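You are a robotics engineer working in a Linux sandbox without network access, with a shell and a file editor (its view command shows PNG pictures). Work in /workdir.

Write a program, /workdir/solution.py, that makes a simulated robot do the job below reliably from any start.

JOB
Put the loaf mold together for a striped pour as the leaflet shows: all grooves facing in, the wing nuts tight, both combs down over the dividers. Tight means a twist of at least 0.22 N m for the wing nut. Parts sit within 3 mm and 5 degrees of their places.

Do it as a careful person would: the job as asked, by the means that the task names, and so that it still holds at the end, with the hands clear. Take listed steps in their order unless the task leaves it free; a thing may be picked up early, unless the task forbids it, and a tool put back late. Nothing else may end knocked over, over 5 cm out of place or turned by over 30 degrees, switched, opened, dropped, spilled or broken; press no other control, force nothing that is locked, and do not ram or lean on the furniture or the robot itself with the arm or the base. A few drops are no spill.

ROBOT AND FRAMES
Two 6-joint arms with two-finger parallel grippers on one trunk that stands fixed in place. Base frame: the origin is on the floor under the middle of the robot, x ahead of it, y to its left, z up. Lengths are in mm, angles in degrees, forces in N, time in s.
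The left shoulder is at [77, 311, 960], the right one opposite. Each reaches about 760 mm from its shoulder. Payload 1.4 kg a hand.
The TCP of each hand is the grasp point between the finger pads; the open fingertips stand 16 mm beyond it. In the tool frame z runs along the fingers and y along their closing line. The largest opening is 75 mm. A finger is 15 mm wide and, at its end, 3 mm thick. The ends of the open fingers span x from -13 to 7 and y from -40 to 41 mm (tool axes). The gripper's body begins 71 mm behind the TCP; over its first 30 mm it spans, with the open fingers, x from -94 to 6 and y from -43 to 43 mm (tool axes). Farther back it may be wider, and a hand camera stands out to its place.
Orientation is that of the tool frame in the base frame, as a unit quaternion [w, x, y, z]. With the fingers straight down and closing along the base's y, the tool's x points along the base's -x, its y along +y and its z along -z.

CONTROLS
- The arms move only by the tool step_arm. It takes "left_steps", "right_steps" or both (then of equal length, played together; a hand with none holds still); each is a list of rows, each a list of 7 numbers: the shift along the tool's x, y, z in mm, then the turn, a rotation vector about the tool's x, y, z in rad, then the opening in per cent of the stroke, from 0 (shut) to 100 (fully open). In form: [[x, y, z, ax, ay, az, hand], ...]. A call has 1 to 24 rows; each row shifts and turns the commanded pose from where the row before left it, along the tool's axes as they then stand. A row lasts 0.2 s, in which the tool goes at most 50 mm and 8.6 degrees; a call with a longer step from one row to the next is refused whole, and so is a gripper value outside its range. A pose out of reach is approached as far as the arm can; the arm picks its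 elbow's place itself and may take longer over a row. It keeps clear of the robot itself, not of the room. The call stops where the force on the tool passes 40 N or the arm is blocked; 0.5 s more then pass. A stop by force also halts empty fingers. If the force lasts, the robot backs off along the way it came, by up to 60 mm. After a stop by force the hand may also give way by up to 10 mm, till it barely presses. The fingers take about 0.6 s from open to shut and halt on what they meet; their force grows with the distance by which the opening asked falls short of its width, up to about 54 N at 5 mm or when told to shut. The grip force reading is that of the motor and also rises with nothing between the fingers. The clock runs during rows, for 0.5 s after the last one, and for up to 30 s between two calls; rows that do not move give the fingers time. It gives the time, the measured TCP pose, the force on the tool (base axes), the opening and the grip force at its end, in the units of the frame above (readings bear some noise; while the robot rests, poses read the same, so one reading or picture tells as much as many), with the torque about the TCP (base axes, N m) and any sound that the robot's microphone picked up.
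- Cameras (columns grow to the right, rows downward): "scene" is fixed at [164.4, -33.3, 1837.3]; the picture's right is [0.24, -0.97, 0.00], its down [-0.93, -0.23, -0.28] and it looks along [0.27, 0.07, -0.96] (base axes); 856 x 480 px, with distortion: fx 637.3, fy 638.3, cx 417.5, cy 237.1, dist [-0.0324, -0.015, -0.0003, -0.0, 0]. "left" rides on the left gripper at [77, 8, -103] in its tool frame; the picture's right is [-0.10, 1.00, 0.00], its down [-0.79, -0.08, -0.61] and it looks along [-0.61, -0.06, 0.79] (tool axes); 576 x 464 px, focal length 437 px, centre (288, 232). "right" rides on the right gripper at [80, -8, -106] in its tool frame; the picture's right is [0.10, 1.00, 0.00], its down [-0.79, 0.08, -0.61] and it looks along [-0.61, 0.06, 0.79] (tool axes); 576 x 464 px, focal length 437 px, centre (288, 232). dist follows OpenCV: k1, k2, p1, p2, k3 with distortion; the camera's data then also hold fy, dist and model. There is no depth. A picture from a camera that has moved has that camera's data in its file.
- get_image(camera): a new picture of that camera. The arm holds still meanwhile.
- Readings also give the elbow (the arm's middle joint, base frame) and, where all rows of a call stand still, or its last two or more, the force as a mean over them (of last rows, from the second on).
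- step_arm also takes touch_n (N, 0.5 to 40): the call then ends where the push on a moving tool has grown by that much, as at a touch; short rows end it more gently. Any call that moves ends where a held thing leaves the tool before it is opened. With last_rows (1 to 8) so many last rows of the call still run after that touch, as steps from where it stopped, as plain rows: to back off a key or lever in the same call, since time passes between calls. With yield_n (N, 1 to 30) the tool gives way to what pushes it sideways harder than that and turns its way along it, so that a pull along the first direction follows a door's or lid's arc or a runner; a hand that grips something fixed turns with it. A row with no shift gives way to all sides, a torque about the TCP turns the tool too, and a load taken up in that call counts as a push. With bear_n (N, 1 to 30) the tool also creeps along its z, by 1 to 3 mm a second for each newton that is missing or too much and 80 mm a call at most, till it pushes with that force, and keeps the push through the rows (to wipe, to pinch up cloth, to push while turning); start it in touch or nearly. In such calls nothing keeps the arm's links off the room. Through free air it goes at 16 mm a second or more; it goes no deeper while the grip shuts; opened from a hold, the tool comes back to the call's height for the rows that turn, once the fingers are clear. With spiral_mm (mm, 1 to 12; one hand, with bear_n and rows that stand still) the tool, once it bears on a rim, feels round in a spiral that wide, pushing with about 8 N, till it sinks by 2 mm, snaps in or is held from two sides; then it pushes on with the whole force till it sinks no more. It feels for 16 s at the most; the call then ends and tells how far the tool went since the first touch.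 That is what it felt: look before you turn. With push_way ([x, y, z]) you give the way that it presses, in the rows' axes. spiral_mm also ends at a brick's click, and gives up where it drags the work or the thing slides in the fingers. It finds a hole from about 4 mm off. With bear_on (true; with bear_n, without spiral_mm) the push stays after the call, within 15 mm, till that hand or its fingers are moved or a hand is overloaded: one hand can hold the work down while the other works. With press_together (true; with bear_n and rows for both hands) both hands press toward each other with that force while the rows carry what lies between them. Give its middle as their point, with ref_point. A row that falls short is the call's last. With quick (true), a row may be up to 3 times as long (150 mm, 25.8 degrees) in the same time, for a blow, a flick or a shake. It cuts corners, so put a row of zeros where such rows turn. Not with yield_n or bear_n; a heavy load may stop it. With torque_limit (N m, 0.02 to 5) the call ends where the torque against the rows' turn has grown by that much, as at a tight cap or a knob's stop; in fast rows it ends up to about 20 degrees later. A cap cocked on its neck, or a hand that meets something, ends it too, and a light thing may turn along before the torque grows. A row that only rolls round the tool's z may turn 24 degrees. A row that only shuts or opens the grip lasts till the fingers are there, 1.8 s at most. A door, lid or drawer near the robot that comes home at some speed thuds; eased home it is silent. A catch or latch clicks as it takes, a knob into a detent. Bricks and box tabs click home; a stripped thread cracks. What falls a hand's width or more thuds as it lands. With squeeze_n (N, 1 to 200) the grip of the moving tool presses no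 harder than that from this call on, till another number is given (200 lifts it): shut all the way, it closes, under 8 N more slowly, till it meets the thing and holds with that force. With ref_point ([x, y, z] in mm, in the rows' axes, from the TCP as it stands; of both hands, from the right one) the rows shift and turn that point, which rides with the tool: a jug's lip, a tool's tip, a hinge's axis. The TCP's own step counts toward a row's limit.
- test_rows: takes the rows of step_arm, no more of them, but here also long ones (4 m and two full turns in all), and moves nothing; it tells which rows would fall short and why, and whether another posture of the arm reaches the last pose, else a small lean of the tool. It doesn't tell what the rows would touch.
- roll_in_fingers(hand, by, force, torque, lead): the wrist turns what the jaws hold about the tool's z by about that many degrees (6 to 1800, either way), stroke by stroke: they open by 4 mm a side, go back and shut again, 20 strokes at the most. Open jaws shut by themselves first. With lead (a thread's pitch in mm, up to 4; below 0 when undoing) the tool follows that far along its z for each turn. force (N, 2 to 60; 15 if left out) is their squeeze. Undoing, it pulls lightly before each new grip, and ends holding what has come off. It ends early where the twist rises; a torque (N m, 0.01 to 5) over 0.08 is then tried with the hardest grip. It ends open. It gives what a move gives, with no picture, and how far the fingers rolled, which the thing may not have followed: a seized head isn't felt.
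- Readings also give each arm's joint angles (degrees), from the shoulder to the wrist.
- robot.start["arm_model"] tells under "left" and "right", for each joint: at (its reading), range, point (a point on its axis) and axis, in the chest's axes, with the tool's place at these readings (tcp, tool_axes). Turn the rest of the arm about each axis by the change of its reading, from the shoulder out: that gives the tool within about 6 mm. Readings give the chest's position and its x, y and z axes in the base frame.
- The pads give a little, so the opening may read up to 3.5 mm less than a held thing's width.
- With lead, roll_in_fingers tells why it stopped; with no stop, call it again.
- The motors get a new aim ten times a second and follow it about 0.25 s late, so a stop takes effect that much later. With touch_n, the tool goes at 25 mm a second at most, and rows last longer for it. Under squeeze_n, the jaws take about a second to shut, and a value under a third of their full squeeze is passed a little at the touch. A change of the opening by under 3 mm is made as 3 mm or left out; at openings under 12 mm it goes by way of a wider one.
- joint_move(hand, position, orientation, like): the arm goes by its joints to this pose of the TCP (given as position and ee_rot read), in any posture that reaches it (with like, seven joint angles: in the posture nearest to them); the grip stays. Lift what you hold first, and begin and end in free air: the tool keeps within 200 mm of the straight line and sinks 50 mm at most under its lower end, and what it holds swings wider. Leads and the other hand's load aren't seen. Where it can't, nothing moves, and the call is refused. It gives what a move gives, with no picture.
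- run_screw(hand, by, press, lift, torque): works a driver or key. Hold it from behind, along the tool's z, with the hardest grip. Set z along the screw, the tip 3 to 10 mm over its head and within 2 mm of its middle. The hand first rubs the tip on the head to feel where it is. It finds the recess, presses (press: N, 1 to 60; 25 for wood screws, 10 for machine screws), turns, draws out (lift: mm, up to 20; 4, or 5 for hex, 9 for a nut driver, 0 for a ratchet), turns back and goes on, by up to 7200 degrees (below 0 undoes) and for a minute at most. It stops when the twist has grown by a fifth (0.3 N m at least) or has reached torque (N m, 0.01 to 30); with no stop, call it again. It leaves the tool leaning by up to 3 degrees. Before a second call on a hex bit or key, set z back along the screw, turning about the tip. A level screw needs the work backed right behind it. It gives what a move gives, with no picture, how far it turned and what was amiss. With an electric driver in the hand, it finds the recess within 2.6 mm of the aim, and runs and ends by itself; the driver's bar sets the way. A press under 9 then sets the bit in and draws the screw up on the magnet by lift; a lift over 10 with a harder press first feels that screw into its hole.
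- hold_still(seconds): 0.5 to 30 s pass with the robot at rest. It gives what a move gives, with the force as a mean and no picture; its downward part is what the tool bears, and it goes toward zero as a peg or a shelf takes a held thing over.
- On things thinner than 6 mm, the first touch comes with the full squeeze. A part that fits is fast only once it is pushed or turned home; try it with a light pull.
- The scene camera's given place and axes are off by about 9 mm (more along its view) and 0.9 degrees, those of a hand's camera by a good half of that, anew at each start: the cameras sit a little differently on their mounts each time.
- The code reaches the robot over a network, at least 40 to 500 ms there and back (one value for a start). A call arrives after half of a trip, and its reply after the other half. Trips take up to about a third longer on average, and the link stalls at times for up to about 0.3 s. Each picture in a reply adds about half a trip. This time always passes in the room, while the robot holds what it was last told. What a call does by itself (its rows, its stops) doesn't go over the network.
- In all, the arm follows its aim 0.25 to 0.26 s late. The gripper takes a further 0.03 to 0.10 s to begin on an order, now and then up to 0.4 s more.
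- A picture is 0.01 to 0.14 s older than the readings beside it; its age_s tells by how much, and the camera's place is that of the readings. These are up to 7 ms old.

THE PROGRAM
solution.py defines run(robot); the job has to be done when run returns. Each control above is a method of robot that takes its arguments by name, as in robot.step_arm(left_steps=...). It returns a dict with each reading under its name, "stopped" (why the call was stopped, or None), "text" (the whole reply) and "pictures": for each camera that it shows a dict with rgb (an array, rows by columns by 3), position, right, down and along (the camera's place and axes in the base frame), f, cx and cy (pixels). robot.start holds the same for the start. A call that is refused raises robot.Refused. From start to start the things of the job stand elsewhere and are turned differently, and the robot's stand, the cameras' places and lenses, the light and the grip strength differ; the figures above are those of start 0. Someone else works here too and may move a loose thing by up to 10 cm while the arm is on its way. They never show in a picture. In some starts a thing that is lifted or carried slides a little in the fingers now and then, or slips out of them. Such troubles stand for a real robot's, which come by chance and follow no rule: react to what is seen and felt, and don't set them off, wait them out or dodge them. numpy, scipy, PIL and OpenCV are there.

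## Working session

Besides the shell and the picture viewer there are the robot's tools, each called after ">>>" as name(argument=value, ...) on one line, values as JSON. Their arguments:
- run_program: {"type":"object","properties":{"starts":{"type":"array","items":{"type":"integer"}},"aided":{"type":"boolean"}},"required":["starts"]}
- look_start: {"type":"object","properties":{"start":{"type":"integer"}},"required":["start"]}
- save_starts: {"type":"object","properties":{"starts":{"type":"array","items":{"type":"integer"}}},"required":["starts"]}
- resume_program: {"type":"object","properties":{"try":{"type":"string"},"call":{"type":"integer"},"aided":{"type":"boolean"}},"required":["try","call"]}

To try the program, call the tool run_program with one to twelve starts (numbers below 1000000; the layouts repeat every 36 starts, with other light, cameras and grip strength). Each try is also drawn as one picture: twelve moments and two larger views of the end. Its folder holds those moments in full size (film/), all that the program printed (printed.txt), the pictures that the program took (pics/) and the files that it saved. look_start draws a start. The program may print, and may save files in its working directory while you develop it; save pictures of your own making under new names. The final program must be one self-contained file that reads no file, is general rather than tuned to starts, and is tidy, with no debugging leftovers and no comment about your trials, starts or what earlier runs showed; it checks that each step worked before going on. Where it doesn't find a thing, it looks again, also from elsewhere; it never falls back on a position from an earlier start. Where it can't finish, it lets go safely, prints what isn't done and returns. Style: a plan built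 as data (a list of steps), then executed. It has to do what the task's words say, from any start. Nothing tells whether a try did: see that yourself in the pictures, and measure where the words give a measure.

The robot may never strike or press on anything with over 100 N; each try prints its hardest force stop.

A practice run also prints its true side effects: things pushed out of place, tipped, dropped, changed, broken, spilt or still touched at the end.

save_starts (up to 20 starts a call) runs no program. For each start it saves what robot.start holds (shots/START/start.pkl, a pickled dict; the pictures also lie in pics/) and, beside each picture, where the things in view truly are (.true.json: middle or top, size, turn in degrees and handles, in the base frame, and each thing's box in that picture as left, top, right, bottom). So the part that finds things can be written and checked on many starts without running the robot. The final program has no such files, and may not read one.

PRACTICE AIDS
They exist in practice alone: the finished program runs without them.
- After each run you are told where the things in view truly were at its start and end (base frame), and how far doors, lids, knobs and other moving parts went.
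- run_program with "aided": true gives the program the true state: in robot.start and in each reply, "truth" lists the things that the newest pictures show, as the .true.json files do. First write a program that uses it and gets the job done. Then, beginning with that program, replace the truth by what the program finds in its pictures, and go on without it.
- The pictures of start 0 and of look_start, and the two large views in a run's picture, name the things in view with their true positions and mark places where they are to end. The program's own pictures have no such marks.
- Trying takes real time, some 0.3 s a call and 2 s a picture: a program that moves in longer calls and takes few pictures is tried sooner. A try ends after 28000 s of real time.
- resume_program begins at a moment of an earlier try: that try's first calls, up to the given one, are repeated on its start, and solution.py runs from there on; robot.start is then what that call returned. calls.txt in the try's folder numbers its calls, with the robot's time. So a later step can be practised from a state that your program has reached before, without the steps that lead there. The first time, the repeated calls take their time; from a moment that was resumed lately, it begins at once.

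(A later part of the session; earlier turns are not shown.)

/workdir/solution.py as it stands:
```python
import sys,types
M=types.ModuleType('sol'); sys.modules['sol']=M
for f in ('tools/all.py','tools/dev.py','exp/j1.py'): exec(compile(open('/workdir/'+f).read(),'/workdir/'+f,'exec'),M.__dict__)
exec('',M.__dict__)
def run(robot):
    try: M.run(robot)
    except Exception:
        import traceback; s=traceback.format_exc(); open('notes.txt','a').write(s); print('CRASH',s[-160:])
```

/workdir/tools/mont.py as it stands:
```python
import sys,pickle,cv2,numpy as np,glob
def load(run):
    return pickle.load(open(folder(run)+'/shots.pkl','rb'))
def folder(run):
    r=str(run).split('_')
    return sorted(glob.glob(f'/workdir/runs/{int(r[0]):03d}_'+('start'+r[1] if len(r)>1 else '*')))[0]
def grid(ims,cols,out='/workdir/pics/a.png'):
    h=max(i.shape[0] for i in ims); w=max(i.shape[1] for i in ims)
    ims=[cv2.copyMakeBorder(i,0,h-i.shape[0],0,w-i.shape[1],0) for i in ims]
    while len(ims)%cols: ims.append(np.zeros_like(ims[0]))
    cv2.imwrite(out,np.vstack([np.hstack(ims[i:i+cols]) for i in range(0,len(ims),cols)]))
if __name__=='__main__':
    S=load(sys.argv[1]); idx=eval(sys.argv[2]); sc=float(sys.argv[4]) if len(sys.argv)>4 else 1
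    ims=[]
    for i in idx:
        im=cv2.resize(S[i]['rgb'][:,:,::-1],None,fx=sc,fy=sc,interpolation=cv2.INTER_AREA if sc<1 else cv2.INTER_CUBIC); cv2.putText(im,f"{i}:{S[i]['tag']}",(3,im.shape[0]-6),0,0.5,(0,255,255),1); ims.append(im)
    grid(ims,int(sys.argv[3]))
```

```bash
cd /workdir; cat src/z_job.py; cat src/f_cell.py
```

```text
# ---------------------------------------------------------------- the job

ATTEMPTS = 10
TOLERANCE = 3.0


class Job(Surveyor):
    """The steps of the plan, and getting back on track when one of them goes wrong."""

    def first_of(self, *options):
        """Of (plans, action) pairs, carry out the first that has a plan, with its best one. False if none has."""
        for plans, action in options:
            move = cheapest(plans)
            if move:
                action(move)
                return True
        return False

    def ways_to_free(self, planners):
        return ((planner.sweep() for planner in planners), self.sweep), ((self.make_room(planner.thing) for planner in planners), self.draw)

    def stand_nuts(self, hemmed_in_too):
        """Stand up the nuts, clear of where the mold is going to be."""
        self.site = self.choose_site()[0]
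        self.empty_hands()
        for _ in range(16):
            planners = [Planner(self, nut) for nut in self.loose('nut') if not upright(nut.T) and nut.failures < 4]
            if not self.first_of(*[(map(Planner.clear, [planner]), self.shift) for planner in planners],
                                 *self.ways_to_free(planners if hemmed_in_too else [])):
                break
        self.site = None

    def fit(self, seat):
        """Get a part into this seat, by as many moves as it takes."""
        for _ in range(12):
            self.empty_hands(None if self.occupant(seat) else seat.kind)
            if self.occupant(seat):
                return self.true_up(self.occupant(seat))
            holder = next((arm for arm in self.arms.values() if arm.held), None)
            if holder:
                self.pass_along(holder, seat)
            else:
                self.pick_for(seat)
        raise Trouble(f'no {seat.kind} can be brought to its place')

    def pick_for(self, seat):
        """Take a part that can go to the seat, or else bring one to where it can be taken better."""
        planners = [Planner(self, thing) for thing in self.loose(seat.kind)]
        stands, slab = seat.kind != 'divider', seat.kind != 'nut'
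        if not self.first_of(((planner.direct(seat) for planner in planners), self.take),
                             ((planner.regrip(seat) for planner in planners if stands), self.shift),
                             ((planner.take_to_pass_on(seat) for planner in planners if slab), self.take),
                             ((planner.fetch() for planner in planners if stands), self.shift),
                             *self.ways_to_free(planners)):
            raise Trouble(f'no {seat.kind} can be taken hold of')

    def make_room(self, thing):
        """A move that draws back the nearest of the tall parts beside this one."""
        spot = placed(np.zeros((1, 2, 3)), frame(None, thing.middle))
        gaps = {other: separation(spot, placed(other.shape.hull, other.T), 150) for kind in ('divider', 'plate', 'wall', 'comb')
                for other in self.loose(kind) if other is not thing and upright(other.T) and not other.drawn}
        return next(filter(None, (Planner(self, other).draw_back(thing.middle) for other in sorted(gaps, key=gaps.get) if gaps[other] < 150)), None)

    def pass_along(self, arm, seat):
        """Bring the held part to the seat, or to the other hand, or back to the table."""
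        thing = arm.held
        planner, take = Planner(self, thing), arm.taken
        tired = thing.kind == 'nut' and arm.tries >= 2
        move = not tired and planner.into_seat(arm, take.grip, seat)
        arm.tries += 1
        thing.failures += arm.tries > 1
        if move:
            return (self.start_nut if thing.kind == 'nut' else self.insert)(move, seat)
        move = thing.kind != 'divider' and take.grip.on_top and planner.regrip(seat, [take])
        if move:
            return self.put_down(move)
        move = thing.kind != 'nut' and planner.pass_on(take, seat)
        return self.hand_over(move) if move else self.set_aside(arm)

    def error(self, thing):
        """By how many millimetres a fitted part is off its place."""
        return float(np.linalg.norm(apply(thing.local, thing.shape.middle) - apply(thing.nominal, thing.shape.middle)))

    def true_up(self, thing):
        """Take a fitted part again and centre it, if it sits near the end of what is allowed."""
        for _ in range(0 if thing.kind == 'nut' else 2):
            move = self.error(thing) > 0.75 * TOLERANCE and cheapest(Planner(self, thing).takes)
            if move:
                seat, pose, self.watched = thing.seat, thing.nominal, False
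                self.grasp(move.arm, thing, move.grip)
                self.leave_in(move.arm, seat, pose)

    def fasten(self, seat):
        self.fit(seat)
        self.tighten(seat)

    def check(self):
        """Look at the finished mold from several sides."""
        parts = [thing for thing in self.things if thing.seat and thing.kind != 'nut']
        for thing in parts:
            self.belief.loosen(thing, spread(0.7, 0.3))
        for arm in list(self.arms.values()) * 2:
            self.park(self.other(arm))
            self.examine(apply(self.base.T, MOLD[0, 1] * (CUBE * [1, 1, 0] + Z)), arms=[arm], distance=(250, 380), rise=(45, 88))
        note('ERRORS', {t.seat.name: round(self.error(t), 1) for t in parts})
        for seat in SEATS:
            thing = self.occupant(seat)
            if thing is None or thing.misses > 2:
                raise Trouble(f'{seat.name} is not seen in its place')
            if seat.kind != 'nut' and self.error(thing) > TOLERANCE:
                if seat.kind != 'wall':
                    self.true_up(thing)
                raise Trouble(f'{seat.name} is off its place')

    def withdraw(self):
        for arm in self.arms.values():
            self.back_off(arm)
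        for arm in self.arms.values():
            self.park(arm)

    def back_off(self, arm):
        """Get the hand, and what it holds, out into free air."""
        self.go({arm: [arm.q]}, free=False)
        if not arm.held and arm.opening < arm.gap + 3:
            self.fingers(arm, min(STROKE, arm.gap + 14), squeeze_n=200)
        for _ in range(4):
            if self.space(arm).room(arm.q, arm.gap, arm.load) > 12:
                break
            self.rise(arm, 30, 8.0)

    def recover(self, trouble):
        """Back off, and find again whatever is not where it was believed to be."""
        lost = [thing for thing in self.things if thing.misses >= 3 and (not thing.parent or thing.kind == 'nut' and not thing.held)]
        if isinstance(trouble, Lost) and trouble.thing in self.things and trouble.thing not in lost:
            lost.append(trouble.thing)
        if trouble is None and not lost:
            return
        note('RECOVER', trouble, [thing.kind for thing in lost])
        for arm in self.arms.values():
            self.back_off(arm)
            if arm.held:
                self.check_grip(arm)
        around = lost[0].middle if lost else None
        for thing in lost:
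            if thing.kind == 'base':
                self.relocate_base()
            else:
                self.forget(thing)
        if self.surveyed:
            self.search(around=around)
            self.mark_clips()

    def relocate_base(self):
        """Find the base, with all that is on it, within a hand's width of where it was."""
        base, start = self.base, self.base.T
        guesses = [shifted(start, (x, y, 0)) for x in range(-90, 91, 45) for y in range(-90, 91, 45)]
        for _ in range(5):
            arm = self.move_to_see(apply(start, base.shape.corners * [1.3, 1.6, 0]), distance=(380, 480), rise=(55, 88))
            view, fits = self.picture(arm), []
            for T in guesses:
                self.belief.put(base, T, None, first_doubt('base', T, 2.5))
                solids = self.solids(base)
                trace = Trace(view, base.shape, T, solids)
                if trace.seen > 30:
                    fits.append((T, self.belief.measure(view, base, solids, trace)[0]))
            fits = [fit for fit in fits if fit[1].support > 0.8 and fit[1].seen > 50]
            T, found = max(fits, key=lambda fit: fit[1].seen * (fit[1].support - 0.6), default=(start, None))
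            self.belief.put(base, T, None, first_doubt('base', T, 15 if found else 0.3))
            if found:
                solids = self.solids(base)
                self.belief.measure(view, base, solids, Trace(view, base.shape, found.T, solids))[1]()
                return
        raise Lost(base)

    def attempt(self, action, *arguments):
        """Carry out one step of the plan. Gives None, or the trouble that could not be overcome."""
        trouble = None
        for _ in range(ATTEMPTS):
            try:
                self.recover(trouble)
                return action(self, *arguments)
            except (Trouble, self.robot.Refused) as error:
                trouble = error
                note('TROUBLE', error)
        return trouble

    def give_up(self):
        for arm in self.arms.values():
            if arm.held and self.attempt(lambda job: arm.held and job.set_aside(arm)):
                self.fingers(arm, STROKE)
        self.attempt(Job.withdraw)


PLAN = [('find the parts', Job.survey),
        ('stand up the wing nuts', Job.stand_nuts, False),
        ('draw the base within reach', Job.place_base),
        ('stand up the remaining wing nuts', Job.stand_nuts, True),
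        *[(f'fit {seat.name}', Job.fit, seat) for seat in WALL_SEATS + PLATE_SEATS],
        *[step for seat in NUT_SEATS for step in ((f'start {seat.name}', Job.fit, seat), (f'tighten {seat.name}', Job.fasten, seat))],
        *[(f'fit {seat.name}', Job.fit, seat) for seat in DIVIDER_SEATS + COMB_SEATS],
        ('check the mold', Job.check),
        ('take the hands away', Job.withdraw)]


def run(robot):
    job = Job(robot)
    for index, (_, action, *arguments) in enumerate(PLAN):
        trouble = job.attempt(action, *arguments)
        if trouble:
            job.give_up()
            print(f'Stopped because {trouble}. Not done: ' + ', '.join(step[0] for step in PLAN[index:]))
            return
    print('The mold is together.')


# ---------------------------------------------------------------- moving and looking

class Trouble(Exception):
    """A step did not go as planned."""


class NoWay(Trouble):
    """No clear route was found."""


def read_frame(reply, hand):
    w, x, y, z = reply[hand + '_ee_rot']
    return frame(Rotation.from_quat([x, y, z, w]).as_matrix(), reply[hand + '_position'])


def read_joints(reply, hand):
    q = inverse(hand, read_frame(reply, hand))
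    return np.delete(reply[hand + '_joint angles'], 2) if q is None else q


def aim_after(stop, aims, measured):
    """The commanded pose once a call has stopped: after a touch it stays on its row's line."""
    row = re.search(r"row (\d+).*row's line", stop)
    if not row:
        return measured
    before, aim = aims[int(row[1]) - 1:int(row[1]) + 1]
    way = (aim - before)[:3, 3] + 1e-6 * Z
    return shifted(aim, way * ((measured - aim)[:3, 3] @ way) / (way @ way))


def scene_view(picture):
    return View(picture, Thing('camera', camera_frame(picture)), colour_cast(picture['rgb']))


class Arm:
    """One arm: where it is, where it was told to be, and what it holds."""

    DEAD_BAND = np.array([0.2, 0.33, 0.22, 0.18, 0.22, 0.2])
    DROOP = np.array([0, 0.7, 0.7, 0.7, 0.7, 0])

    def __init__(self, hand, start, belief):
        self.hand, self.held, self.grip, self.hulls, self.fixes, self.tries = hand, None, None, {}, 0, 0
        self.tool = belief.add(Tool(hand, read_joints(start, hand)), np.diag(Tool.SPREAD ** 2))
        picture = start['pictures'][hand]
        self.camera = belief.add(Thing('camera', inv(read_frame(start, hand)) @ camera_frame(picture), self.tool), spread(6, 0.3))
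        self.casts, self.lens = [colour_cast(picture['rgb'])], Lens(picture, None)
        self.aim, self.opening, self.gap, self.squeeze = read_frame(start, hand), STROKE, start[hand + '_finger_gap'], 0.0

    @property
    def T(self):
        return self.tool.T

    @property
    def q(self):
        return self.tool.q

    @property
    def load(self):
        return None if self.held is None else (self.held.shape, self.held.local)

    @property
    def taken(self):
        """The move that took the held part, with the grip as it has turned out."""
        return Move(0.0, self, self.held, Grip(inv(self.held.local), self.grip.way, self.grip.width), self.held.T)

    def hull(self, gap):
        if round(gap) not in self.hulls:
            self.hulls[round(gap)] = gripper_shape(round(gap), self.camera.local[:3, 3]).hull
        return self.hulls[round(gap)]

    def boxes(self, q=None, gap=None):
        q = self.q if q is None else q
        T = self.tool.place(q)
        rows = [links(self.hand, q), placed(self.hull(gap or self.gap), T)]
        return np.vstack(rows + ([placed(self.held.shape.hull, T @ self.held.local)] if self.held else []))

    def droop(self, q):
        """By how much the joints hang behind their aim under the load in the hand."""
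        T, points, axes = chain(self.hand, q)
        return self.DROOP * self.tool.load * 0.00981 * (np.cross(T[:3, 3] - points, Z) * axes).sum(1)


class Cell:
    """The robot, and what it knows of the table."""

    def __init__(self, robot):
        self.robot, self.belief, self.things = robot, Belief(), []
        self.arms = {hand: Arm(hand, robot.start, self.belief) for hand in SIDE}
        self.reply, self.view, self.table, self.rng = robot.start, None, Table(), np.random.default_rng(0)
        self.fixtures, self.clues, self.leaflet, self.unseen, self.unknown = [], [], NO_BOXES, NO_BOXES, NO_BOXES
        self.site, self.watched, self.surveyed = None, False, False
        self.table.add(scene_view(robot.start['pictures']['scene']), 1.0)

    def other(self, arm):
        return self.arms[OTHER[arm.hand]]

    def all(self, kind):
        return [thing for thing in self.things if thing.kind == kind]

    @property
    def base(self):
        return self.all('base')[0]

    def seated(self, kind):
        return [thing for thing in self.all(kind) if thing.seat]

    def loose(self, kind):
        return [thing for thing in self.all(kind) if not thing.parent]

    def occupant(self, seat):
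        return next((thing for thing in self.things if thing.seat is seat), None)

    def floor(self, xy):
        """The height of the table, a board, the base or a fitted wall under these places."""
        z = np.full(len(xy), TABLE + BOARD_THICK / 2 * (len(self.all('board')) < 2))
        for slab in self.all('board') + self.all('base') + self.seated('wall'):
            x, y, height = slab.shape.hull[0, 1]
            z[(np.abs((xy - slab.T[:2, 3]) @ slab.T[:2, :2]) < [x, y]).all(1)] = TABLE + height + BASE_THICK * bool(slab.seat)
        return z

    def add(self, thing, S):
        self.things.append(thing)
        return self.belief.add(thing, S)

    def forget(self, thing):
        self.things.remove(thing)
        self.belief.remove(thing)

    def obstacles(self, without=()):
        rows = [placed(STAND, np.eye(4)), self.table.boxes(), self.leaflet, self.unseen, *self.fixtures]
        rows += [placed(t.shape.hull, t.T) for t in self.things if t not in without and not t.held]
        return np.vstack(rows)

    def swept(self):
        """The room that the base needs on its way to its site."""
        way = [] if self.site is None else stations(self.base.T, self.site, 30.0)
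        return [placed(self.base.shape.hull + [[-8, -8, 0], [8, 8, 0]], T) for T in way]

    def space(self, arm, without=(), alone=False):
        """Free space for an arm; `alone` assumes that the other one has made way."""
        rows = self.obstacles(without)
        if not alone:
            rows = np.vstack([rows, grown(self.other(arm).boxes(), 8)])
        return Space(arm, rows)

    def send(self, orders, **options):
        """Play lists of (commanded frame, opening in mm), one per arm. Gives the reason for a stop, or None."""
        count = max(len(rows) for rows in orders.values())
        for first in range(0, count, 24):
            steps, aims = {}, {arm: [arm.aim] for arm in orders}
            for arm, rows in orders.items():
                steps[arm.hand + '_steps'] = []
                for k in range(first, min(first + 24, count)):
                    T, opening = rows[min(k, len(rows) - 1)]
                    steps[arm.hand + '_steps'].append([*map(float, twist(inv(arm.aim) @ T)), float(np.clip(opening / STROKE * 100, 0, 100))])
                    arm.aim, arm.opening = T, opening
                    aims[arm].append(T)
            self.reply = self.robot.step_arm(**steps, **options)
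            for arm in self.arms.values():
                self.belief.follow(arm.tool, read_joints(self.reply, arm.hand))
                arm.gap, arm.squeeze = self.reply[arm.hand + '_finger_gap'], self.reply[arm.hand + '_grasp_force']
            if self.reply['stopped']:
                for arm in orders:
                    arm.aim = aim_after(self.reply['stopped'], aims[arm], read_frame(self.reply, arm.hand))
                return self.reply['stopped']
        return None

    def rows_through(self, arm, waypoints, speed, opening=None):
        """Rows along joint waypoints, leading each joint by its dead band and its droop. Also gives the last lead."""
        opening = arm.opening if opening is None else opening
        aim = inverse(arm.hand, arm.aim)
        lead = np.clip(aim - arm.q - arm.droop(arm.q), -arm.DEAD_BAND, arm.DEAD_BAND)
        rows, here = [], arm.q
        for q in waypoints:
            share = np.minimum(np.abs(q - here) / 0.12, 1)
            lead = lead + share * (np.sign(q - here) * arm.DEAD_BAND - lead)
            goal = q + lead + arm.droop(q)
            rows += [(T, opening) for T in joint_line(arm.hand, aim, goal, speed)]
            aim, here = goal, q
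        return rows, lead

    def go(self, plans, speed=35.0, opening=None, free=True, **options):
        """Move arms through their joint waypoints. In `free` air, whatever they miss by corrects later aims."""
        made = {arm: self.rows_through(arm, waypoints, speed, opening) for arm, waypoints in plans.items()}
        stopped = self.send({arm: rows for arm, (rows, _) in made.items()}, **options)
        for arm, (_, lead) in made.items():
            if free and not stopped:
                arm.aim = between(arm.aim, forward(arm.hand, arm.q + lead + arm.droop(arm.q)), 0.6)
        return stopped

    def line(self, arm, T, step=12.0):
        """Joint waypoints on the straight way to a true pose."""
        mm, degrees = apart(arm.T, T)
        n = max(1, math.ceil(max(mm / step, degrees / 6)))
        waypoints = [arm.tool.solve(between(arm.T, T, (k + 1) / n)) for k in range(n)]
        if min(slack(q) for q in waypoints) < 0:
            raise Trouble('a straight move leads out of reach')
        return waypoints

    def slide(self, arm, T, step=12.0, opening=None, free=True, **options):
        return self.go({arm: self.line(arm, T, step)}, 35.0, opening, free, **options)

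    def travel(self, arm, goal, opening=None, without=()):
        """Go round everything to these joint readings."""
        gap = arm.gap if opening is None else max(arm.gap, opening)
        space, table = self.space(arm, without), self.table if arm.held else None
        route = next(filter(None, (space.route(arm.q, goal, gap, arm.load, *terms) for terms in ((table, 25), (table, 16), (None, 11)))), None)
        if route is None:
            raise NoWay(f'no way for the {arm.hand} arm')
        stopped = self.go({arm: route}, 35.0, opening)
        if stopped:
            raise Trouble(f'the {arm.hand} arm stopped: {stopped}')

    def fingers(self, arm, opening, **options):
        return self.send({arm: [(arm.aim, opening)] * 4}, **options)

    def solids(self, but=None):
        solids = [(gripper_shape(arm.gap, None), arm.T) for arm in self.arms.values()]
        return solids + [(t.shape, t.T) for t in self.things if t is not but]

    def picture(self, arm):
        picture = self.robot.get_image(camera=arm.hand)['pictures'][arm.hand]
        if len(arm.casts) < 9:
            arm.casts.append(colour_cast(picture['rgb']))
        return View(picture, arm.camera, np.median(arm.casts, 0))

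    def check_mount(self, arm, view):
        """The fingers in the picture tell where the camera truly sits."""
        fingers = Thing('fingers', np.eye(4), arm.tool)
        fingers.shape = gripper_shape(arm.gap)
        found, take = self.belief.measure(view, fingers, [], Trace(view, fingers.shape, fingers.T, []))
        if found.support > 0.6:
            take()

    def regard(self, view):
        """Fit everything known that the view shows, the plainest first. Gives each thing's match."""
        solids = self.solids()
        traces = {t: Trace(view, t.shape, t.T, [s for s in solids if s[0] is not t.shape or np.abs(s[1] - t.T).max() > 0]) for t in self.things}
        shown = [t for t in self.things if traces[t].seen > 8]
        doubts = {t: traces[t].doubt(self.belief.covariance(t, view.camera)) for t in shown}
        matches = {}
        for thing in sorted(shown, key=lambda t: (doubts[t] + 2) / traces[t].seen):
            solids = self.solids(thing)
            trace = Trace(view, thing.shape, thing.T, solids)
            if trace.seen < 8 + 2 * min(10, trace.doubt(self.belief.covariance(thing, view.camera)) if trace.count else 0):
                continue
            found, take = self.belief.measure(view, thing, solids, trace)
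            found.good = found.support > 0.55 and found.surprise < 40
            if found.good:
                take()
                thing.misses = 0
            elif found.seen > 25 and found.support < 0.4:
                thing.misses += 1
            matches[thing] = found
        return matches

    def look(self, arm):
        return self.regard(self.picture(arm))


def joint_line(hand, a, b, speed):
    """Tool frames between two sets of joint angles, spaced to suit a row."""
    n = 1
    while True:
        frames = [forward(hand, a + (b - a) * k / n) for k in range(n + 1)]
        worst = max(max(mm / speed, degrees / 8) for mm, degrees in map(apart, frames, frames[1:]))
        if worst <= 1:
            return frames[1:]
        n = max(n + 1, int(n * min(worst, 4)))
```

```bash
cd /workdir; cat exp/j1.py; cat tools/mk.py; cat tools/dev.py | head -80; cat tools/rep.py; python tools/rep.py 35_184 756 759 762 764 766 802 933 936 942 945 1230 1233 1235 1237 1239 1240 1243
```

```text
FROM=None; STOP=None; FIRST=None
def run(robot):
    t0=time.process_time()
    if FROM: job,first=restore(robot,*FROM)
    else: job=Job(Spy(robot)); CELL[:]=[job]; first=0
    for index,(name,action,*arguments) in list(enumerate(PLAN))[FIRST or first or 0:STOP]:
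        TAG[0]=name; ckpt(job,index); note('STEP',index,name,'cpu',round(time.process_time()-t0))
        trouble=job.attempt(action,*arguments)
        if index==0: note('REPORT',report(job,start_no()))
        if trouble:
            print('STOPPED at',name,trouble); note('STOPPED',name,trouble); return
    note('DONE')
# mk.py EXP [assignments]: solution.py that runs exp/EXP.py under the harness;  mk.py final: the real thing
import sys,glob
if sys.argv[1]=='final':
    open('/workdir/solution.py','w').write(''.join(l for f in sorted(glob.glob('/workdir/src/*.py')) for l in open(f) if not l.strip().startswith('note(')))
else:
    open('/workdir/solution.py','w').write(f'''import sys,types
M=types.ModuleType('sol'); sys.modules['sol']=M
for f in ('tools/all.py','tools/dev.py','exp/{sys.argv[1]}.py'): exec(compile(open('/workdir/'+f).read(),'/workdir/'+f,'exec'),M.__dict__)
exec({';'.join(sys.argv[2:])!r},M.__dict__)
def run(robot):
    try: M.run(robot)
    except Exception:
        import traceback; s=traceback.format_exc(); open('notes.txt','a').write(s); print('CRASH',s[-160:])
''')
# development harness: exec'd after the sources, inside module 'sol'
import os,copy,traceback
class Spy:
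    def __init__(s,robot,n=0): s.r=robot; s.start=robot.start; s.Refused=robot.Refused; s.n=n; s.truth=robot.start.get('truth'); s.log=open('replies.txt','w')
    def __getattr__(s,k):
        f=getattr(s.r,k)
        def g(**a):
            s.n+=1; r=f(**a)
            if r.get('truth'): s.truth=r['truth']
            if k!='get_image':
                s.log.write(f"#{s.n} {k} { {x:(len(v) if isinstance(v,list) and x.endswith('steps') else v) for x,v in a.items()} }\n{r['text']}\n"); s.log.flush()
            return r
        return g
TAG=['']
def note(*a):
    with open('notes.txt','a') as f: print(f'[{CELL[0].robot.n}]' if CELL else '',*a,file=f)
CELL=[]
_regard=Cell.regard
def regard(self,view,*a,**k):
    raw=dump(self) if RAW else None
    m=_regard(self,view,*a,**k)
    os.makedirs('dbg',exist_ok=True); n=self.robot.n
    im=overlay(view,self.things,[(gripper_shape(a.gap),a.T) for a in self.arms.values()])
    cv2.putText(im,f'{n} {view.camera.parent.hand[0] if view.camera.parent else "s"} {TAG[0]}',(3,im.shape[0]-6),0,0.5,(0,255,255),1)
    cv2.imwrite(f'dbg/{n:04d}.jpg',im,[1,88])
    if raw: pickle.dump((raw,view.picture,view.camera.parent.hand if view.camera.parent else 'scene'),open(f'dbg/{n:04d}.pkl','wb'))
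    with open('looks.txt','a') as f:
        print(n,TAG[0],' '.join(f"{t.kind[:3]}{self.things.index(t)}:{x.support:.2f}/{x.seen:.0f}/{getattr(x,'surprise',0):.0f}{'' if x.good else '!'}" for t,x in m.items()),file=f)
    return m
Cell.regard=regard
RAW=True
_vinit=View.__init__
def vinit(self,picture,*a,**k): self.picture=picture; _vinit(self,picture,*a,**k)
View.__init__=vinit
def dump(cell,extra=None):
    fs={k:cell.__dict__.pop(k) for k,v in list(cell.__dict__.items()) if callable(v)}
    try: return dump0(cell,extra)
    finally: cell.__dict__.update(fs)
def dump0(cell,extra=None):
    r,rep=cell.robot,cell.reply; vw=getattr(cell,'view',None); cell.view=None; cell.robot=None; cell.reply={k:v for k,v in rep.items() if k!='pictures'}
    hs={a:a.hulls for a in cell.arms.values()}
    for a in hs: a.hulls={}
    try: return pickle.dumps((cell,extra,r.n))
    finally:
        cell.robot,cell.reply,cell.view=r,rep,vw
        for a,h in hs.items(): a.hulls=h
def ckpt(cell,extra=None):
    os.makedirs('ckpt',exist_ok=True); open(f'ckpt/{cell.robot.n:04d}.pkl','wb').write(dump(cell,extra)); 
def undump(b):
    cell,extra,n=pickle.loads(b)
    cell.__dict__.setdefault('unseen',np.zeros((0,15))); cell.__dict__.setdefault('unknown',placed(UNSEEN,np.eye(4))); cell.__dict__.setdefault('surveyed',not len(cell.unseen))
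    if 'leaflet' not in cell.__dict__:
        cell.leaflet=cell.table.leaflet() if cell.surveyed else NO_BOXES
        for t in cell.all('leaflet'): cell.forget(t)
        cell.fixtures=[f for f in cell.__dict__.get('fixtures',[]) if len(f)==2]
    if 'clips' in cell.__dict__: cell.fixtures=cell.__dict__.pop('clips')
    for a in cell.arms.values(): a.__dict__.setdefault('tries',0); a.__dict__.setdefault('squeeze',20)
    for t in cell.things:
        t.__dict__.setdefault('ends',np.zeros(2)); t.__dict__.setdefault('drawn',False); t.__dict__.setdefault('eyes',[]); t.__dict__.setdefault('votes',0)
        if t.kind in SHAPES: t.shape=SHAPES[t.kind]
    return cell,extra,n
def restore(robot,run,n):
    f=folder(run)+f'/ckpt/{n:04d}.pkl'
    cell,extra,n=undump(open(f,'rb').read() if os.path.exists(f) else pickle.load(open(folder(run)+f'/dbg/{n:04d}.pkl','rb'))[0])
    cell.robot=Spy(robot,n); CELL[:]=[cell]; cell.__class__=TOP()
    for t in cell.things:
        if t.seat: t.seat=next(s for s in WALL_SEATS+PLATE_SEATS+NUT_SEATS+DIVIDER_SEATS+COMB_SEATS if s.name==t.seat.name)
    return cell,extra
def start_no(): return int(os.getcwd().split('start')[-1].split('_')[0])
def TOP():
    c=Cell
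    while c.__subclasses__(): c=c.__subclasses__()[0]
    return c
def truth_cell(robot):
    cell=TOP()(Spy(robot)); CELL[:]=[cell]
    for t in all_truth(start_no()):
        k,T=truth_pose(t)
        up=inv(frame(T[:3,:3]))
        S=spread([2,2,.3],[.1,.1,2],up) if k not in('nut',) and t['tilt']<1 else spread(2,8 if k=='nut' else 3)
        cell.add(Thing(k,T),S)
# rep.py RUN N [N..]: compact replies
import sys,re; sys.path.insert(0,'/workdir/tools')
from mont import folder
t=open(folder(sys.argv[1])+'/replies.txt').read()
for n in sys.argv[2:]:
    m=re.search(rf'^#{n} (.*?)(?=^#\d+ |\Z)',t,re.S|re.M)
    if not m: continue
    L=m[1].split('\n'); h='left' if "'left_steps'" in L[0] else 'right'
    print(n,L[0][9:],'|',' '.join(l.replace(h+'_','') for l in L[1:] if l and not re.match(r'(left|right)_|chest|t:',l) or re.match(h+r'_(position|force|finger|grasp)',l))[:420])
756 {'right_steps': 3} | position: [345.1, 120.6, 863.0] force: [1.2, 0.4, 1.2] finger_gap: 34.4 grasp_force: 18.3 right joints allow a turn about the tool's z of: [10.0, -40.0]
759 {'right_steps': 2} | position: [347.6, 120.2, 863.0] force: [-1.9, -0.4, -3.3] finger_gap: 34.4 grasp_force: 17.8 right joints allow a turn about the tool's z of: [10.0, -30.0]
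762 {'right_steps': 1} | position: [348.4, 120.7, 863.9] force: [0.8, 1.1, 0.4] finger_gap: 34.2 grasp_force: 17.5 right joints allow a turn about the tool's z of: [10.0, -20.0]
764 {'right_steps': 1} | position: [348.2, 119.8, 863.5] force: [-3.0, -1.6, -4.8] finger_gap: 34.4 grasp_force: 17.4 right joints allow a turn about the tool's z of: [10.0, -20.0]
766 {'right_steps': 1} | position: [354.7, 123.3, 878.1] force: [1.8, 2.0, -0.2] finger_gap: 34.2 grasp_force: 18.1 right joints allow a turn about the tool's z of: [10.0, -20.0]
802 {'right_steps': 4} | position: [346.0, 124.3, 867.7] force: [1.4, 0.8, 2.9] finger_gap: 34.2 grasp_force: 17.7 right joints allow a turn about the tool's z of: [50.0, -20.0]
933 {'right_steps': 1} | position: [350.6, 121.8, 863.7] force: [2.7, 2.0, 0.2] finger_gap: 34.4 grasp_force: 18.1 right joints allow a turn about the tool's z of: [10.0, -60.0]
936 {'right_steps': 1} | position: [351.3, 119.7, 867.8] force: [-0.5, -1.4, -1.0] finger_gap: 34.4 grasp_force: 18.0 right joints allow a turn about the tool's z of: [10.0, -50.0]
942 {'right_steps': 1} | position: [348.7, 122.7, 864.2] force: [1.1, 1.4, -0.1] finger_gap: 34.4 grasp_force: 17.6 right joints allow a turn about the tool's z of: [10.0, -50.0]
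945 {'right_steps': 1} | position: [349.9, 121.9, 868.6] force: [1.9, 2.2, -1.1] finger_gap: 34.4 grasp_force: 18.0 right joints allow a turn about the tool's z of: [10.0, -50.0]
1230 {'right_steps': 2} | position: [346.8, 120.0, 866.3] force: [-1.5, -0.6, -5.2] finger_gap: 34.0 grasp_force: 16.5 right joints allow a turn about the tool's z of: [130.0, -100.0]
1233 {'right_steps': 2} | position: [347.2, 119.7, 866.7] force: [-2.3, -1.0, -5.6] finger_gap: 34.0 grasp_force: 16.4 right joints allow a turn about the tool's z of: [130.0, -100.0]
1235 {'right_steps': 2} | position: [347.2, 119.5, 867.3] force: [-0.9, 1.4, -8.1] finger_gap: 34.0 grasp_force: 16.7 right joints allow a turn about the tool's z of: [130.0, -100.0]
1237 {'right_steps': 2} | position: [347.3, 119.3, 867.9] force: [-0.2, 2.5, -7.6] finger_gap: 34.0 grasp_force: 16.3 right joints allow a turn about the tool's z of: [130.0, -100.0]
1239 {'right_steps': 2} | position: [347.5, 119.2, 867.9] force: [1.5, 3.0, -2.4] finger_gap: 34.0 grasp_force: 16.6 right joints allow a turn about the tool's z of: [130.0, -100.0]
1240 {'right_steps': 22} | position: [347.2, 119.0, 867.3] force: [0.0, 0.3, -5.1] finger_gap: 34.0 grasp_force: 16.5 right joints allow a turn about the tool's z of: [130.0, -100.0]
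1243 {'left_steps': 1} | position: [279.9, 275.5, 904.3] force: [0.3, -0.1, -0.1] finger_gap: 74.7 grasp_force: 0.0 left joints allow a turn about the tool's z of: [40.0, -220.0]
```

```bash
cd /workdir; cat src/g_plan.py
```

```text
# ---------------------------------------------------------------- where the parts belong

class Seat:
    """A part's place on the base. The part starts to engage `entry` mm above it, in the parts of kind `guide`."""

    def __init__(self, name, kind, place, yaws, entry, guide=None):
        self.name, self.kind, self.entry, self.guide = name, kind, entry, guide
        self.poses = [frame(turn(Z, yaw), place) for yaw in yaws]
        self.place = np.array(place, float)


WALL_TOP = BASE_THICK + WALL_HIGH
WALL_SEATS = [Seat(f'long wall {n + 1}', 'wall', (0, j * STUD_Y, BASE_THICK), [90 - 90 * j], STUD_TOP - BASE_THICK)
              for n, j in enumerate(BOTH)]
PLATE_SEATS = [Seat(f'end plate {n + 1}', 'plate', (i * GROOVE_X, 0, BASE_THICK), [-90 * i], WALL_HIGH, 'wall')
               for n, i in enumerate(BOTH)]
NUT_SEATS = [Seat(f'wing nut {n + 1}', 'nut', (i * STUD_X, j * STUD_Y, STUD_TOP), range(0, 360, 15), 0)
             for n, (i, j) in enumerate([(-1, -1), (1, 1), (-1, 1), (1, -1)])]
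DIVIDER_SEATS = [Seat(f'divider {n + 1}', 'divider', (0, k * LANE, BASE_THICK), [0, 180], WALL_HIGH, 'plate')
                 for n, k in enumerate((0, -1, 1))]
COMB_SEATS = [Seat(f'comb {n + 1}', 'comb', (i * NOTCH_X, 0, WALL_TOP - NOTCH_DEEP), [90, -90], 23, 'wall')
              for n, i in enumerate(BOTH)]
SEATS = WALL_SEATS + PLATE_SEATS + NUT_SEATS + DIVIDER_SEATS + COMB_SEATS
MOLD = np.array([[[-127, -74, 0], [127, 74, 112]]], float)


# ---------------------------------------------------------------- ways to hold a part

FINGERTIP = np.array([[6.7, 0, TIP], [-4.5, 0, TIP], [-9.0, 0, 10.0]])
GRIP_DEPTH = {'wall': 28.0, 'plate': 26.0, 'divider': 24.0, 'comb': 11.5}
WING_SPAN, ASKEW_SPAN, WING_TIPS = 35.0, 34.0, np.array([0, 0, 13.5])
NUT_PAD = np.array([0.8, 0, 9])
LEANS, ROUGH_LEANS = range(-52, 53, 4), (-54, -46, -39.5, *range(-35, 36, 7), 39.5, 46, 54)
LIFT, SWEEP_OPENING = 35.0, 9.0


def stations(start, goal, step):
    mm, degrees = apart(start, goal)
    count = max(1, math.ceil((mm + 2.5 * degrees) / step))
    return [between(start, goal, k / count) for k in range(count + 1)]


def upright(T):
    return T[2, 2] > 0.8


def pinch(point, down, across, lean, depth, pad, cant=0):
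    """The tool frame that has the pad's point `pad` on the line down through `point`, and its tips `depth` below."""
    R = turn(np.cross(across, down), cant) @ turn(across, lean) @ axes_zy(down, across)
    T = frame(R, point - R @ pad)
    return shifted(T, down * (depth - ((apply(T, FINGERTIP) - point) @ down).max()))


class Grip:
    """The tool's frame in a part's frame, the way along which it comes in, and the width between the pads."""

    def __init__(self, local, way, width, cost=0.0, margin=13.0):
        self.local, self.way, self.width, self.cost = local, way, width, cost
        self.opening, self.steepness = min(STROKE, width + margin), -local[2, 2]
        self.on_top = way[2] < -0.99

    def at(self, T, back=0.0):
        """The tool's frame for a part at T, this far before it gets there."""
        return T @ shifted(self.local, -back * self.way)

    def slanted(self, share=1.0):
        """The same grip, come to along the fingers instead of straight down."""
        way = unit(self.way + share * (self.local[:3, 2] - self.way))
        return Grip(self.local, way, self.width, self.cost + 2 * share, self.opening - self.width)


def nut_holds(down, rough):
    """By the wing tips, or roughly by the hub's two ends."""
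    holds, depth = [], min(10, (SHAPES['nut'].lowest(down) - WING_TIPS) @ down - 0.1)
    for cant in range(-30, 31, 10) if rough else (0,):
        dip = abs(math.sin(math.radians(cant)))
        if cant == 0 or depth > WING_SPAN * dip - 2:
            holds.append((WING_TIPS, down, unit(X - down * down[0]), depth - 17.5 * dip, NUT_PAD, cant, WING_SPAN, abs(cant) / 6))
        if rough and abs(down[2]) < 0.6:
            holds.append((5.6 * Z, down, unit(Z - down * down[2]), -1 - 3 * dip, NUT_PAD, cant, 11.5, 1 + abs(cant) / 6))
    return holds


def askew_grip(down, skew, lean, cant, lift):
    """The pads close on a nut from any side, with the lower fingertip just off the floor, and hold whatever they meet."""
    nut, across = SHAPES['nut'], turn(down, skew) @ unit(X - down * down[0])
    reach = nut.edges.reshape(-1, 3) @ across
    point, opening = nut.middle + across * ((reach.max() + reach.min()) / 2 - nut.middle @ across), np.ptp(reach) + 10
    depth = (nut.lowest(down) - point) @ down - lift - (opening / 2 + 2) * abs(math.sin(math.radians(cant)))
    return Grip(pinch(point, down, across, lean, depth, NUT_PAD, cant), down, ASKEW_SPAN, 3 + lift / 2 + abs(cant) / 3, opening - ASKEW_SPAN)


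def slab_holds(kind, down, rough):
    """By the two faces at the top; if the part has fallen over, also at its other edges or across its height."""
    length, thickness, height = np.diff(SHAPES[kind].bounds, axis=0)[0]
    shifts, depth = length * np.array([-0.3, -0.15, 0, 0.15, 0.3] if rough else [0]), GRIP_DEPTH[kind]
    holds = [([x, 0, height], -Z, Y, depth, thickness, abs(x) / 10) for x in shifts]
    if rough and down[2] > -0.95:
        side = math.copysign(1, down[1])
        holds += [([x, 0, z], way, Y, 12.0, thickness, 2 + abs(x) / 10) for x in shifts for z, way in ((height, -Z), (0, Z))]
        holds += [([s * length / 2, 0, z * height], -s * X, Y, 16.0, thickness, length / 25) for s in BOTH for z in (0.2, 0.5, 0.8)]
        holds += [([x, -side * thickness / 2, height / 2], side * Y, Z, deep, height, cost + abs(x) / 25)
                  for x in shifts for deep, cost in ((thickness - 1.5, 0), (0.6 * thickness, 2))]
    return [(point, way, across, deep, [-0.2 * deep, 0, TIP - 0.6 * deep], 0, width, cost)
            for point, way, across, deep, width, cost in holds if way @ down > -0.2 and width < STROKE]


def grips(kind, T, rough=False):
    """The ways to take hold of a part that rests at T; `rough` ones are second best."""
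    down = -T[2, :3]
    holds = nut_holds(down, rough) if kind == 'nut' else slab_holds(kind, down, rough)
    found = [Grip(pinch(np.array(point), way, flip * across, lean, depth, pad, cant), way, width, cost + (lean / 35) ** 2)
             for point, way, across, depth, pad, cant, width, cost in holds for lean in (ROUGH_LEANS if rough else LEANS) for flip in BOTH]
    own = placed(SHAPES[kind].hull, np.eye(4))
    palm = gripper_shape(STROKE, np.array([80.0, 0, -106])).hull[2 * len(FINGER_SLABS):]
    return [grip for grip in found if separation(placed(palm, grip.local), own) > 4]


def strain(space, T, opening, rise, way=-Z):
    """How awkward it is to bring the tool to T over this last stretch of its way; infinite if it cannot be done."""
    tool = space.arm.tool
    q = tool.solve(T)
    spare = slack(q)
    if spare > 4:
        top = tool.solve(shifted(T, -rise * way))
        spare = min(spare, slack(top))
    if spare <= 4:
        return math.inf
    room = space.room(q, opening, None, 12)
    if room < 3 or space.room(top, opening, None, 12) < 6:
        return math.inf
    return 20 / spare + 12 / room


def leeway(space, grip, T):
    """By how much the tool, coming to a part at T, keeps or misses its tightest limit."""
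    q, top = (space.arm.tool.solve(grip.at(T, back)) for back in (0, LIFT))
    spare = min(slack(q), slack(top)) - 4
    return spare - 50 if spare <= 0 else min(spare, space.room(q, grip.opening, None, 12) - 3, space.room(top, grip.opening, None, 12) - 6)


class Move:
    """One arm takes a part with one grip and lets it go at `pose`, from where it comes to `rest`."""

    def __init__(self, cost, arm, thing, grip, pose, rest=None):
        self.cost, self.arm, self.thing, self.grip, self.pose, self.rest = cost, arm, thing, grip, pose, rest


def cheapest(moves):
    return min((move for move in moves if move and move.cost < math.inf), key=lambda move: move.cost, default=None)


class Planner:
    """Finds how a part gets to its seat: at once, or by way of places where it is set down and taken anew."""

    def __init__(self, cell, thing):
        self.cell, self.thing, self.kind = cell, thing, thing.kind
        self.spaces = {arm: cell.space(arm, [thing], alone=True).grazing() for arm in cell.arms.values()}
        mold = placed(MOLD, cell.base.T if cell.site is None else cell.site)
        self.later = {arm: Space(arm, np.vstack([space.obstacles, mold])) for arm, space in self.spaces.items()}
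        self.obstacles = np.vstack([cell.obstacles([thing]), mold] + cell.swept())
        self.takes = self.ways_to_take(grips(self.kind, thing.T))

    def strain_at(self, arm, grip, T, rise=LIFT, way=-Z):
        return strain(self.spaces[arm], grip.at(T), grip.opening, rise, way)

    def coming_in(self, arm, grip, T):
        return self.strain_at(arm, grip, T, LIFT, T[:3, :3] @ grip.way)

    def whim(self):
        """After a failure, other choices get their chance."""
        return self.cell.rng.uniform(0, self.thing.failures)

    def ways_to_take(self, choice):
        T = self.thing.T
        moves = [Move(grip.cost + self.coming_in(arm, grip, T) + self.whim(), arm, self.thing, grip, T) for arm in self.spaces for grip in choice]
        return sorted((move for move in moves if move.cost < math.inf and self.pinches_alone(move)), key=lambda move: move.cost)

    def pinches_alone(self, take):
        """Nothing but the part would come between the pads."""
        jaw = np.array([[[-4, -take.grip.opening / 2, 0], [6, take.grip.opening / 2, 10]]])
        return separation(placed(jaw, take.grip.at(take.pose)), self.spaces[take.arm].obstacles) > 0

    def into_seat(self, arm, grip, seat, cost=0.0):
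        """The easiest of a seat's poses for this grip; that pose is given in the base's frame."""
        fit = grip.steepness > 0.78 and grip.width == WING_SPAN if self.kind == 'nut' else grip.steepness > 0.65 and grip.on_top
        cost += 4 * (1 - grip.steepness)
        return cheapest(Move(cost + self.strain_at(arm, grip, self.cell.base.T @ pose, seat.entry + 15) + self.whim(), arm, self.thing, grip, pose)
                        for pose in seat.poses if fit)

    def direct(self, seat):
        return cheapest(self.into_seat(take.arm, take.grip, seat, take.cost) for take in self.takes)

    def free_place(self, attitude):
        """A random pose in this attitude on the table or on a board, and a cost for its nearness to things; or None."""
        table, shape, rng = self.cell.table, SHAPES[self.kind], self.cell.rng
        T = frame(turn(Z, rng.uniform(0, 360)) @ attitude, [*rng.uniform([max(table.near, 230), max(table.right, -520)], [600, 560]), 0])
        corners = apply(T, shape.corners)
        inset = table.inset(corners).min()
        if inset < (30 if self.kind == 'nut' else 8):
            return None
        floor = TABLE + BOARD_THICK * any((np.abs(apply(inv(board.T), corners)[:, :2]) < board.shape.bounds[1, :2] - 6).all()
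                                         for board in self.cell.all('board'))
        T[2, 3] = floor - apply(T, shape.lowest(-T[2, :3]))[2]
        room = separation(placed(shape.hull, T), self.obstacles[tops(self.obstacles) > floor + 4])
        return None if room < 14 else (T, 25 / room + max(0, 90 - inset) / 30 + np.linalg.norm(T[:2, 3] - self.cell.base.T[:2, 3]) / 400)

    def set_down(self, take, rest):
        """The cheapest way to leave the part at `rest`. A nut that is let go tipped falls upright."""
        moves, floor = [], apply(rest, self.thing.shape.lowest(-rest[2, :3]))[2]
        for tip in (-28, -18, 0, 18, 28) if self.kind == 'nut' and upright(rest) and not upright(take.pose) else (0,):
            pose = shifted(rest @ frame(turn(X, tip)), HUB_RADIUS * abs(math.sin(math.radians(tip))) * Z)
            tips = apply(take.grip.at(pose), np.vstack([FINGERTIP + s * take.grip.opening / 2 * Y for s in BOTH]))
            drop, steepness = max(0, floor - tips[:, 2].min()), -take.grip.at(pose)[2, 2]
            if steepness > 0.68 and drop < 12:
                pose = shifted(pose, drop * Z)
                cost = take.cost + (tip / 22) ** 2 + 3 * (1 - steepness) + drop + self.strain_at(take.arm, take.grip, pose)
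                moves.append(Move(cost, take.arm, self.thing, take.grip, pose, rest))
        return cheapest(moves)

    def to_table(self, takes, attitude, onward):
        """The best move to a free place at which one of the `onward` moves can take over."""
        moves = []
        for count in range(15000 if takes and onward else 0):
            rest, cost = self.free_place(attitude) or (None, math.inf)
            cost += first_finite(move.cost + strain(self.later[move.arm], rest @ move.grip.local, move.grip.opening, LIFT)
                                 for move in onward if rest is not None)
            move = cost < math.inf and next(filter(None, (self.set_down(take, rest) for take in takes)), None)
            if move:
                move.cost += cost
                moves.append(move)
            if len(moves) * (1 + count / 1500) > 30:
                break
        return cheapest(moves)

    def regrip(self, seat, takes=None):
        """Stand the part where it can be taken to its seat from."""
        onward = [self.into_seat(arm, grip, seat, grip.cost) for arm in self.spaces for grip in grips(self.kind, np.eye(4))[::3]]
        takes = [take for take in takes or self.takes if take.grip.steepness > 0.25]
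        return self.to_table(takes, np.eye(3), sorted(filter(None, onward), key=lambda move: move.cost))

    def stand(self, takes):
        """Stand the part at an open place."""
        onward = [Move(grip.cost, arm, self.thing, grip, None) for arm in self.spaces for grip in grips(self.kind, np.eye(4)) if grip.cost < 0.25]
        return self.to_table([take for take in takes if take.grip.steepness > 0.25], np.eye(3), onward)

    def clear(self):
        """Move the part out of the way, if possible so that it stands ready."""
        return self.stand(self.takes) or self.fetch()

    def rough_takes(self):
        choice = grips(self.kind, self.thing.T, rough=True)
        takes = self.ways_to_take(choice)
        if self.kind == 'nut' and (not takes or takes[0].cost > 8 or self.thing.failures > 1):
            takes += self.ways_to_take([grip.slanted() for grip in choice] + self.askew_grips())
        return sorted(takes, key=lambda move: move.cost)

    def askew_grips(self):
        """Breed grips on a nut, from random ones toward those that leave the most room."""
        rng, T, low, high = self.cell.rng, self.thing.T, np.array([0, -54, -12, 0, 0]), np.array([360, 54, 12, 2.5, 1])
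        rows, ranked = rng.uniform(low, high, (2500, 5)), []
        for size in (0.08, 0.06, 0.04, 0.03, 0.02, 0.01):
            for row in rows:
                grip = askew_grip(-T[2, :3], *row[:4]).slanted(row[4])
                ranked.append((max(leeway(space, grip, T) for space in self.spaces.values()) - grip.cost / 4, row, grip))
            ranked.sort(key=lambda entry: -entry[0])
            best = np.array([row for _, row, _ in ranked[:400]])
            best = best[np.sort(np.unique(best[:, :2] // [15, 10], axis=0, return_index=True)[1])][:15]
            rows = np.clip(np.repeat(best, 25, 0) + rng.normal(0, size, (25 * len(best), 5)) * [120, 100, 60, 6, 3], low, high)
        return [grip for _, _, grip in ranked[:150]]

    def fetch(self):
        """Bring the part, held anyhow, to an open place where it is easy to take."""
        return self.lay(self.rough_takes()[:25], np.eye(3) if upright(self.thing.T) else turn(X, math.copysign(90, self.thing.T[2, 1])))

    def lay(self, takes, attitude):
        choice = [grip for grip in grips(self.kind, frame(attitude), self.kind != 'nut') if grip.cost < 1.7 and (self.kind != 'nut' or grip.steepness > 0.5)]
        onward = [Move(grip.cost, arm, self.thing, grip, None) for arm in self.spaces for grip in choice]
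        return self.to_table(takes, attitude, sorted(onward, key=lambda move: move.cost))

    def pass_on(self, take, seat):
        """Where in the air, and how, the other hand takes the part by its top from the hand that has it."""
        giver, taker, rng, moves = take.arm, self.cell.other(take.arm), self.cell.rng, []
        hand = np.vstack([placed(giver.hull(take.grip.opening), take.grip.at(np.eye(4), back)) for back in (0, 20)])
        choice = [grip for grip in grips(self.kind, np.eye(4), rough=True) if grip.steepness > 0.8
                  and all(separation(placed(taker.hull(grip.opening), grip.at(np.eye(4), back)), hand) > 7 for back in (0, 25, 50))]
        costs = [grip.cost + getattr(self.into_seat(taker, grip, seat), 'cost', 12) for grip in choice]
        for k in np.argsort(costs)[rng.integers(min(10, len(choice)), size=1200)] if choice else ():
            a, b = take.grip.local[:3, 2], choice[k].local[:3, 2]
            apart_from = unit(a - b + rng.normal(0, 0.05, 3))
            R = rot(rng.normal(0, [0.3, 0.4, 0.6])) @ axes_zy(SIDE[giver.hand] * Y, -Z) @ axes_zy(apart_from, a + b + rng.normal(0, 0.1, 3)).T
            T = frame(R, rng.uniform([280, -160, TABLE + 100], [520, 160, TABLE + 280]) - R @ self.thing.shape.middle)
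            cost = take.cost + costs[k] + (T[2, 3] - TABLE) / 150 + self.coming_in(giver, take.grip, T)
            cost += self.coming_in(taker, choice[k], T) if cost < math.inf else 0
            if cost < math.inf and separation(placed(self.thing.shape.hull, T), self.obstacles) > 30:
                qa, qb = giver.tool.solve(take.grip.at(T)), taker.tool.solve(choice[k].at(T))
                if min(separation(links(giver.hand, qa), taker.boxes(qb)), separation(links(taker.hand, qb), giver.boxes(qa))) > 20:
                    moves.append(Move(cost, taker, self.thing, choice[k], T))
            if len(moves) == 30:
                break
        return cheapest(moves)

    def take_to_pass_on(self, seat):
        """A rough hold from which the part gets to its seat, if need be by way of the other hand."""
        takes = self.rough_takes()
        direct = [(self.into_seat(take.arm, take.grip, seat, take.cost), take) for take in takes[:40]]
        options = [pair for pair in direct if pair[0]] or [(self.pass_on(take, seat), take) for take in takes[:8] + takes[8:64:7]]
        return min((pair for pair in options if pair[0]), key=lambda pair: pair[0].cost, default=(None, None))[1]

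    def draw_back(self, point):
        """Slide the standing part along its length, away from a point, until only one of its clips holds it."""
        T, own = self.thing.T, self.thing.shape.hull + [[0, -4, 6], [0, 4, 0]]
        way = T[:3, 0] * np.sign((T[:3, 3] - point) @ T[:3, 0])
        others = np.vstack([placed(thing.shape.hull, thing.T) for thing in self.cell.things if thing is not self.thing])
        for stroke in (74, 60, 45):
            rest = shifted(T, stroke * way)
            if separation(placed(own, rest), others) > 0:
                move = cheapest(Move(take.cost + self.strain_at(take.arm, take.grip, rest), take.arm, self.thing, take.grip, rest, rest)
                                for take in self.takes)
                if move:
                    return move
        return None

    def awkwardness(self, point):
        """How hemmed in, or how far out of reach, a part would be at this point."""
        dot, tall = placed(np.zeros((1, 2, 3)), frame(None, point + 60 * Z)), self.obstacles[tops(self.obstacles) > point[2] + 25]
        far = min(np.linalg.norm((point - shoulder(hand))[:2]) for hand in SIDE)
        return (110 - separation(dot, tall, 110)) / 10 + max(0, far - 450) / 10 + max(0, 60 - self.cell.table.inset(point)) / 10

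    def sweep(self):
        """A stroke of the fingertips that slides the part to where it is easier to get at. The move's pose is the tool's last."""
        thing, rng, moves = self.thing, self.cell.rng, []
        own, floor = placed(thing.shape.hull, thing.T), self.cell.floor(thing.middle[None, :2])[0]
        others = self.cell.obstacles([thing])
        others = others[tops(others) > floor + 4]
        # A nut may spin as it is pushed, so it is its middle that keeps a wing's length from other things.
        body, clear = (thing.shape.middle + np.zeros((1, 2, 3)), 24) if self.kind == 'nut' else (thing.shape.hull, 6)
        room, inset = min(clear, separation(placed(body, thing.T), others)), self.cell.table.inset(thing.middle)
        inset = np.clip(30, min(70, inset - 3), inset + 10)
        for _ in range(4000):
            bearing = rng.uniform(0, 360) if self.kind == 'nut' else heading(thing.T[:3, 0]) + 90 * rng.integers(4)
            arm, stroke = list(self.spaces)[rng.integers(2)], level(bearing) * rng.uniform(20, 80)
            way = stations(thing.T, shifted(thing.T, stroke), 10.0)
            if self.cell.table.inset(thing.middle + stroke) < inset or any(separation(placed(body, T), others) < room - 1 for T in way):
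                continue
            R = turn(level(rng.uniform(0, 360)), rng.uniform(0, 62)) @ turn(Z, rng.uniform(0, 360)) @ TOOL_DOWN
            tips = np.vstack([FINGERTIP + s * (SWEEP_OPENING / 2 + 3) * Y for s in BOTH]) @ R.T
            T = frame(R, [*(thing.middle - tips.mean(0))[:2], floor + min(3.0, thing.shape.bounds[1, 1] - 1.5) - tips[:, 2].min()])
            if slack(arm.tool.solve(T)) < 0:
                continue
            first = next(pose for pose in (shifted(T, -back * level(bearing)) for back in range(12, 400, 4))
                         if separation(placed(arm.hull(SWEEP_OPENING), pose), own) > 4)
            last = shifted(first, stroke + 4 * level(bearing))
            cost = self.awkwardness(thing.middle + stroke) + self.whim() + apart(first, T)[0] / 15
            for share in (0, 1, 0.5, 0.25, 0.75):
                cost += strain(self.spaces[arm], between(first, last, share), SWEEP_OPENING, LIFT) / 5 if cost < math.inf else 0
            if cost < math.inf:
                moves.append(Move(cost, arm, thing, Grip(inv(thing.T) @ first, -thing.T[2, :3], SWEEP_OPENING, margin=0), last, way[-1]))
            if len(moves) == 60:
                break
        return cheapest(moves)


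def first_finite(costs):
    return next((cost for cost in costs if cost < math.inf), math.inf)
```

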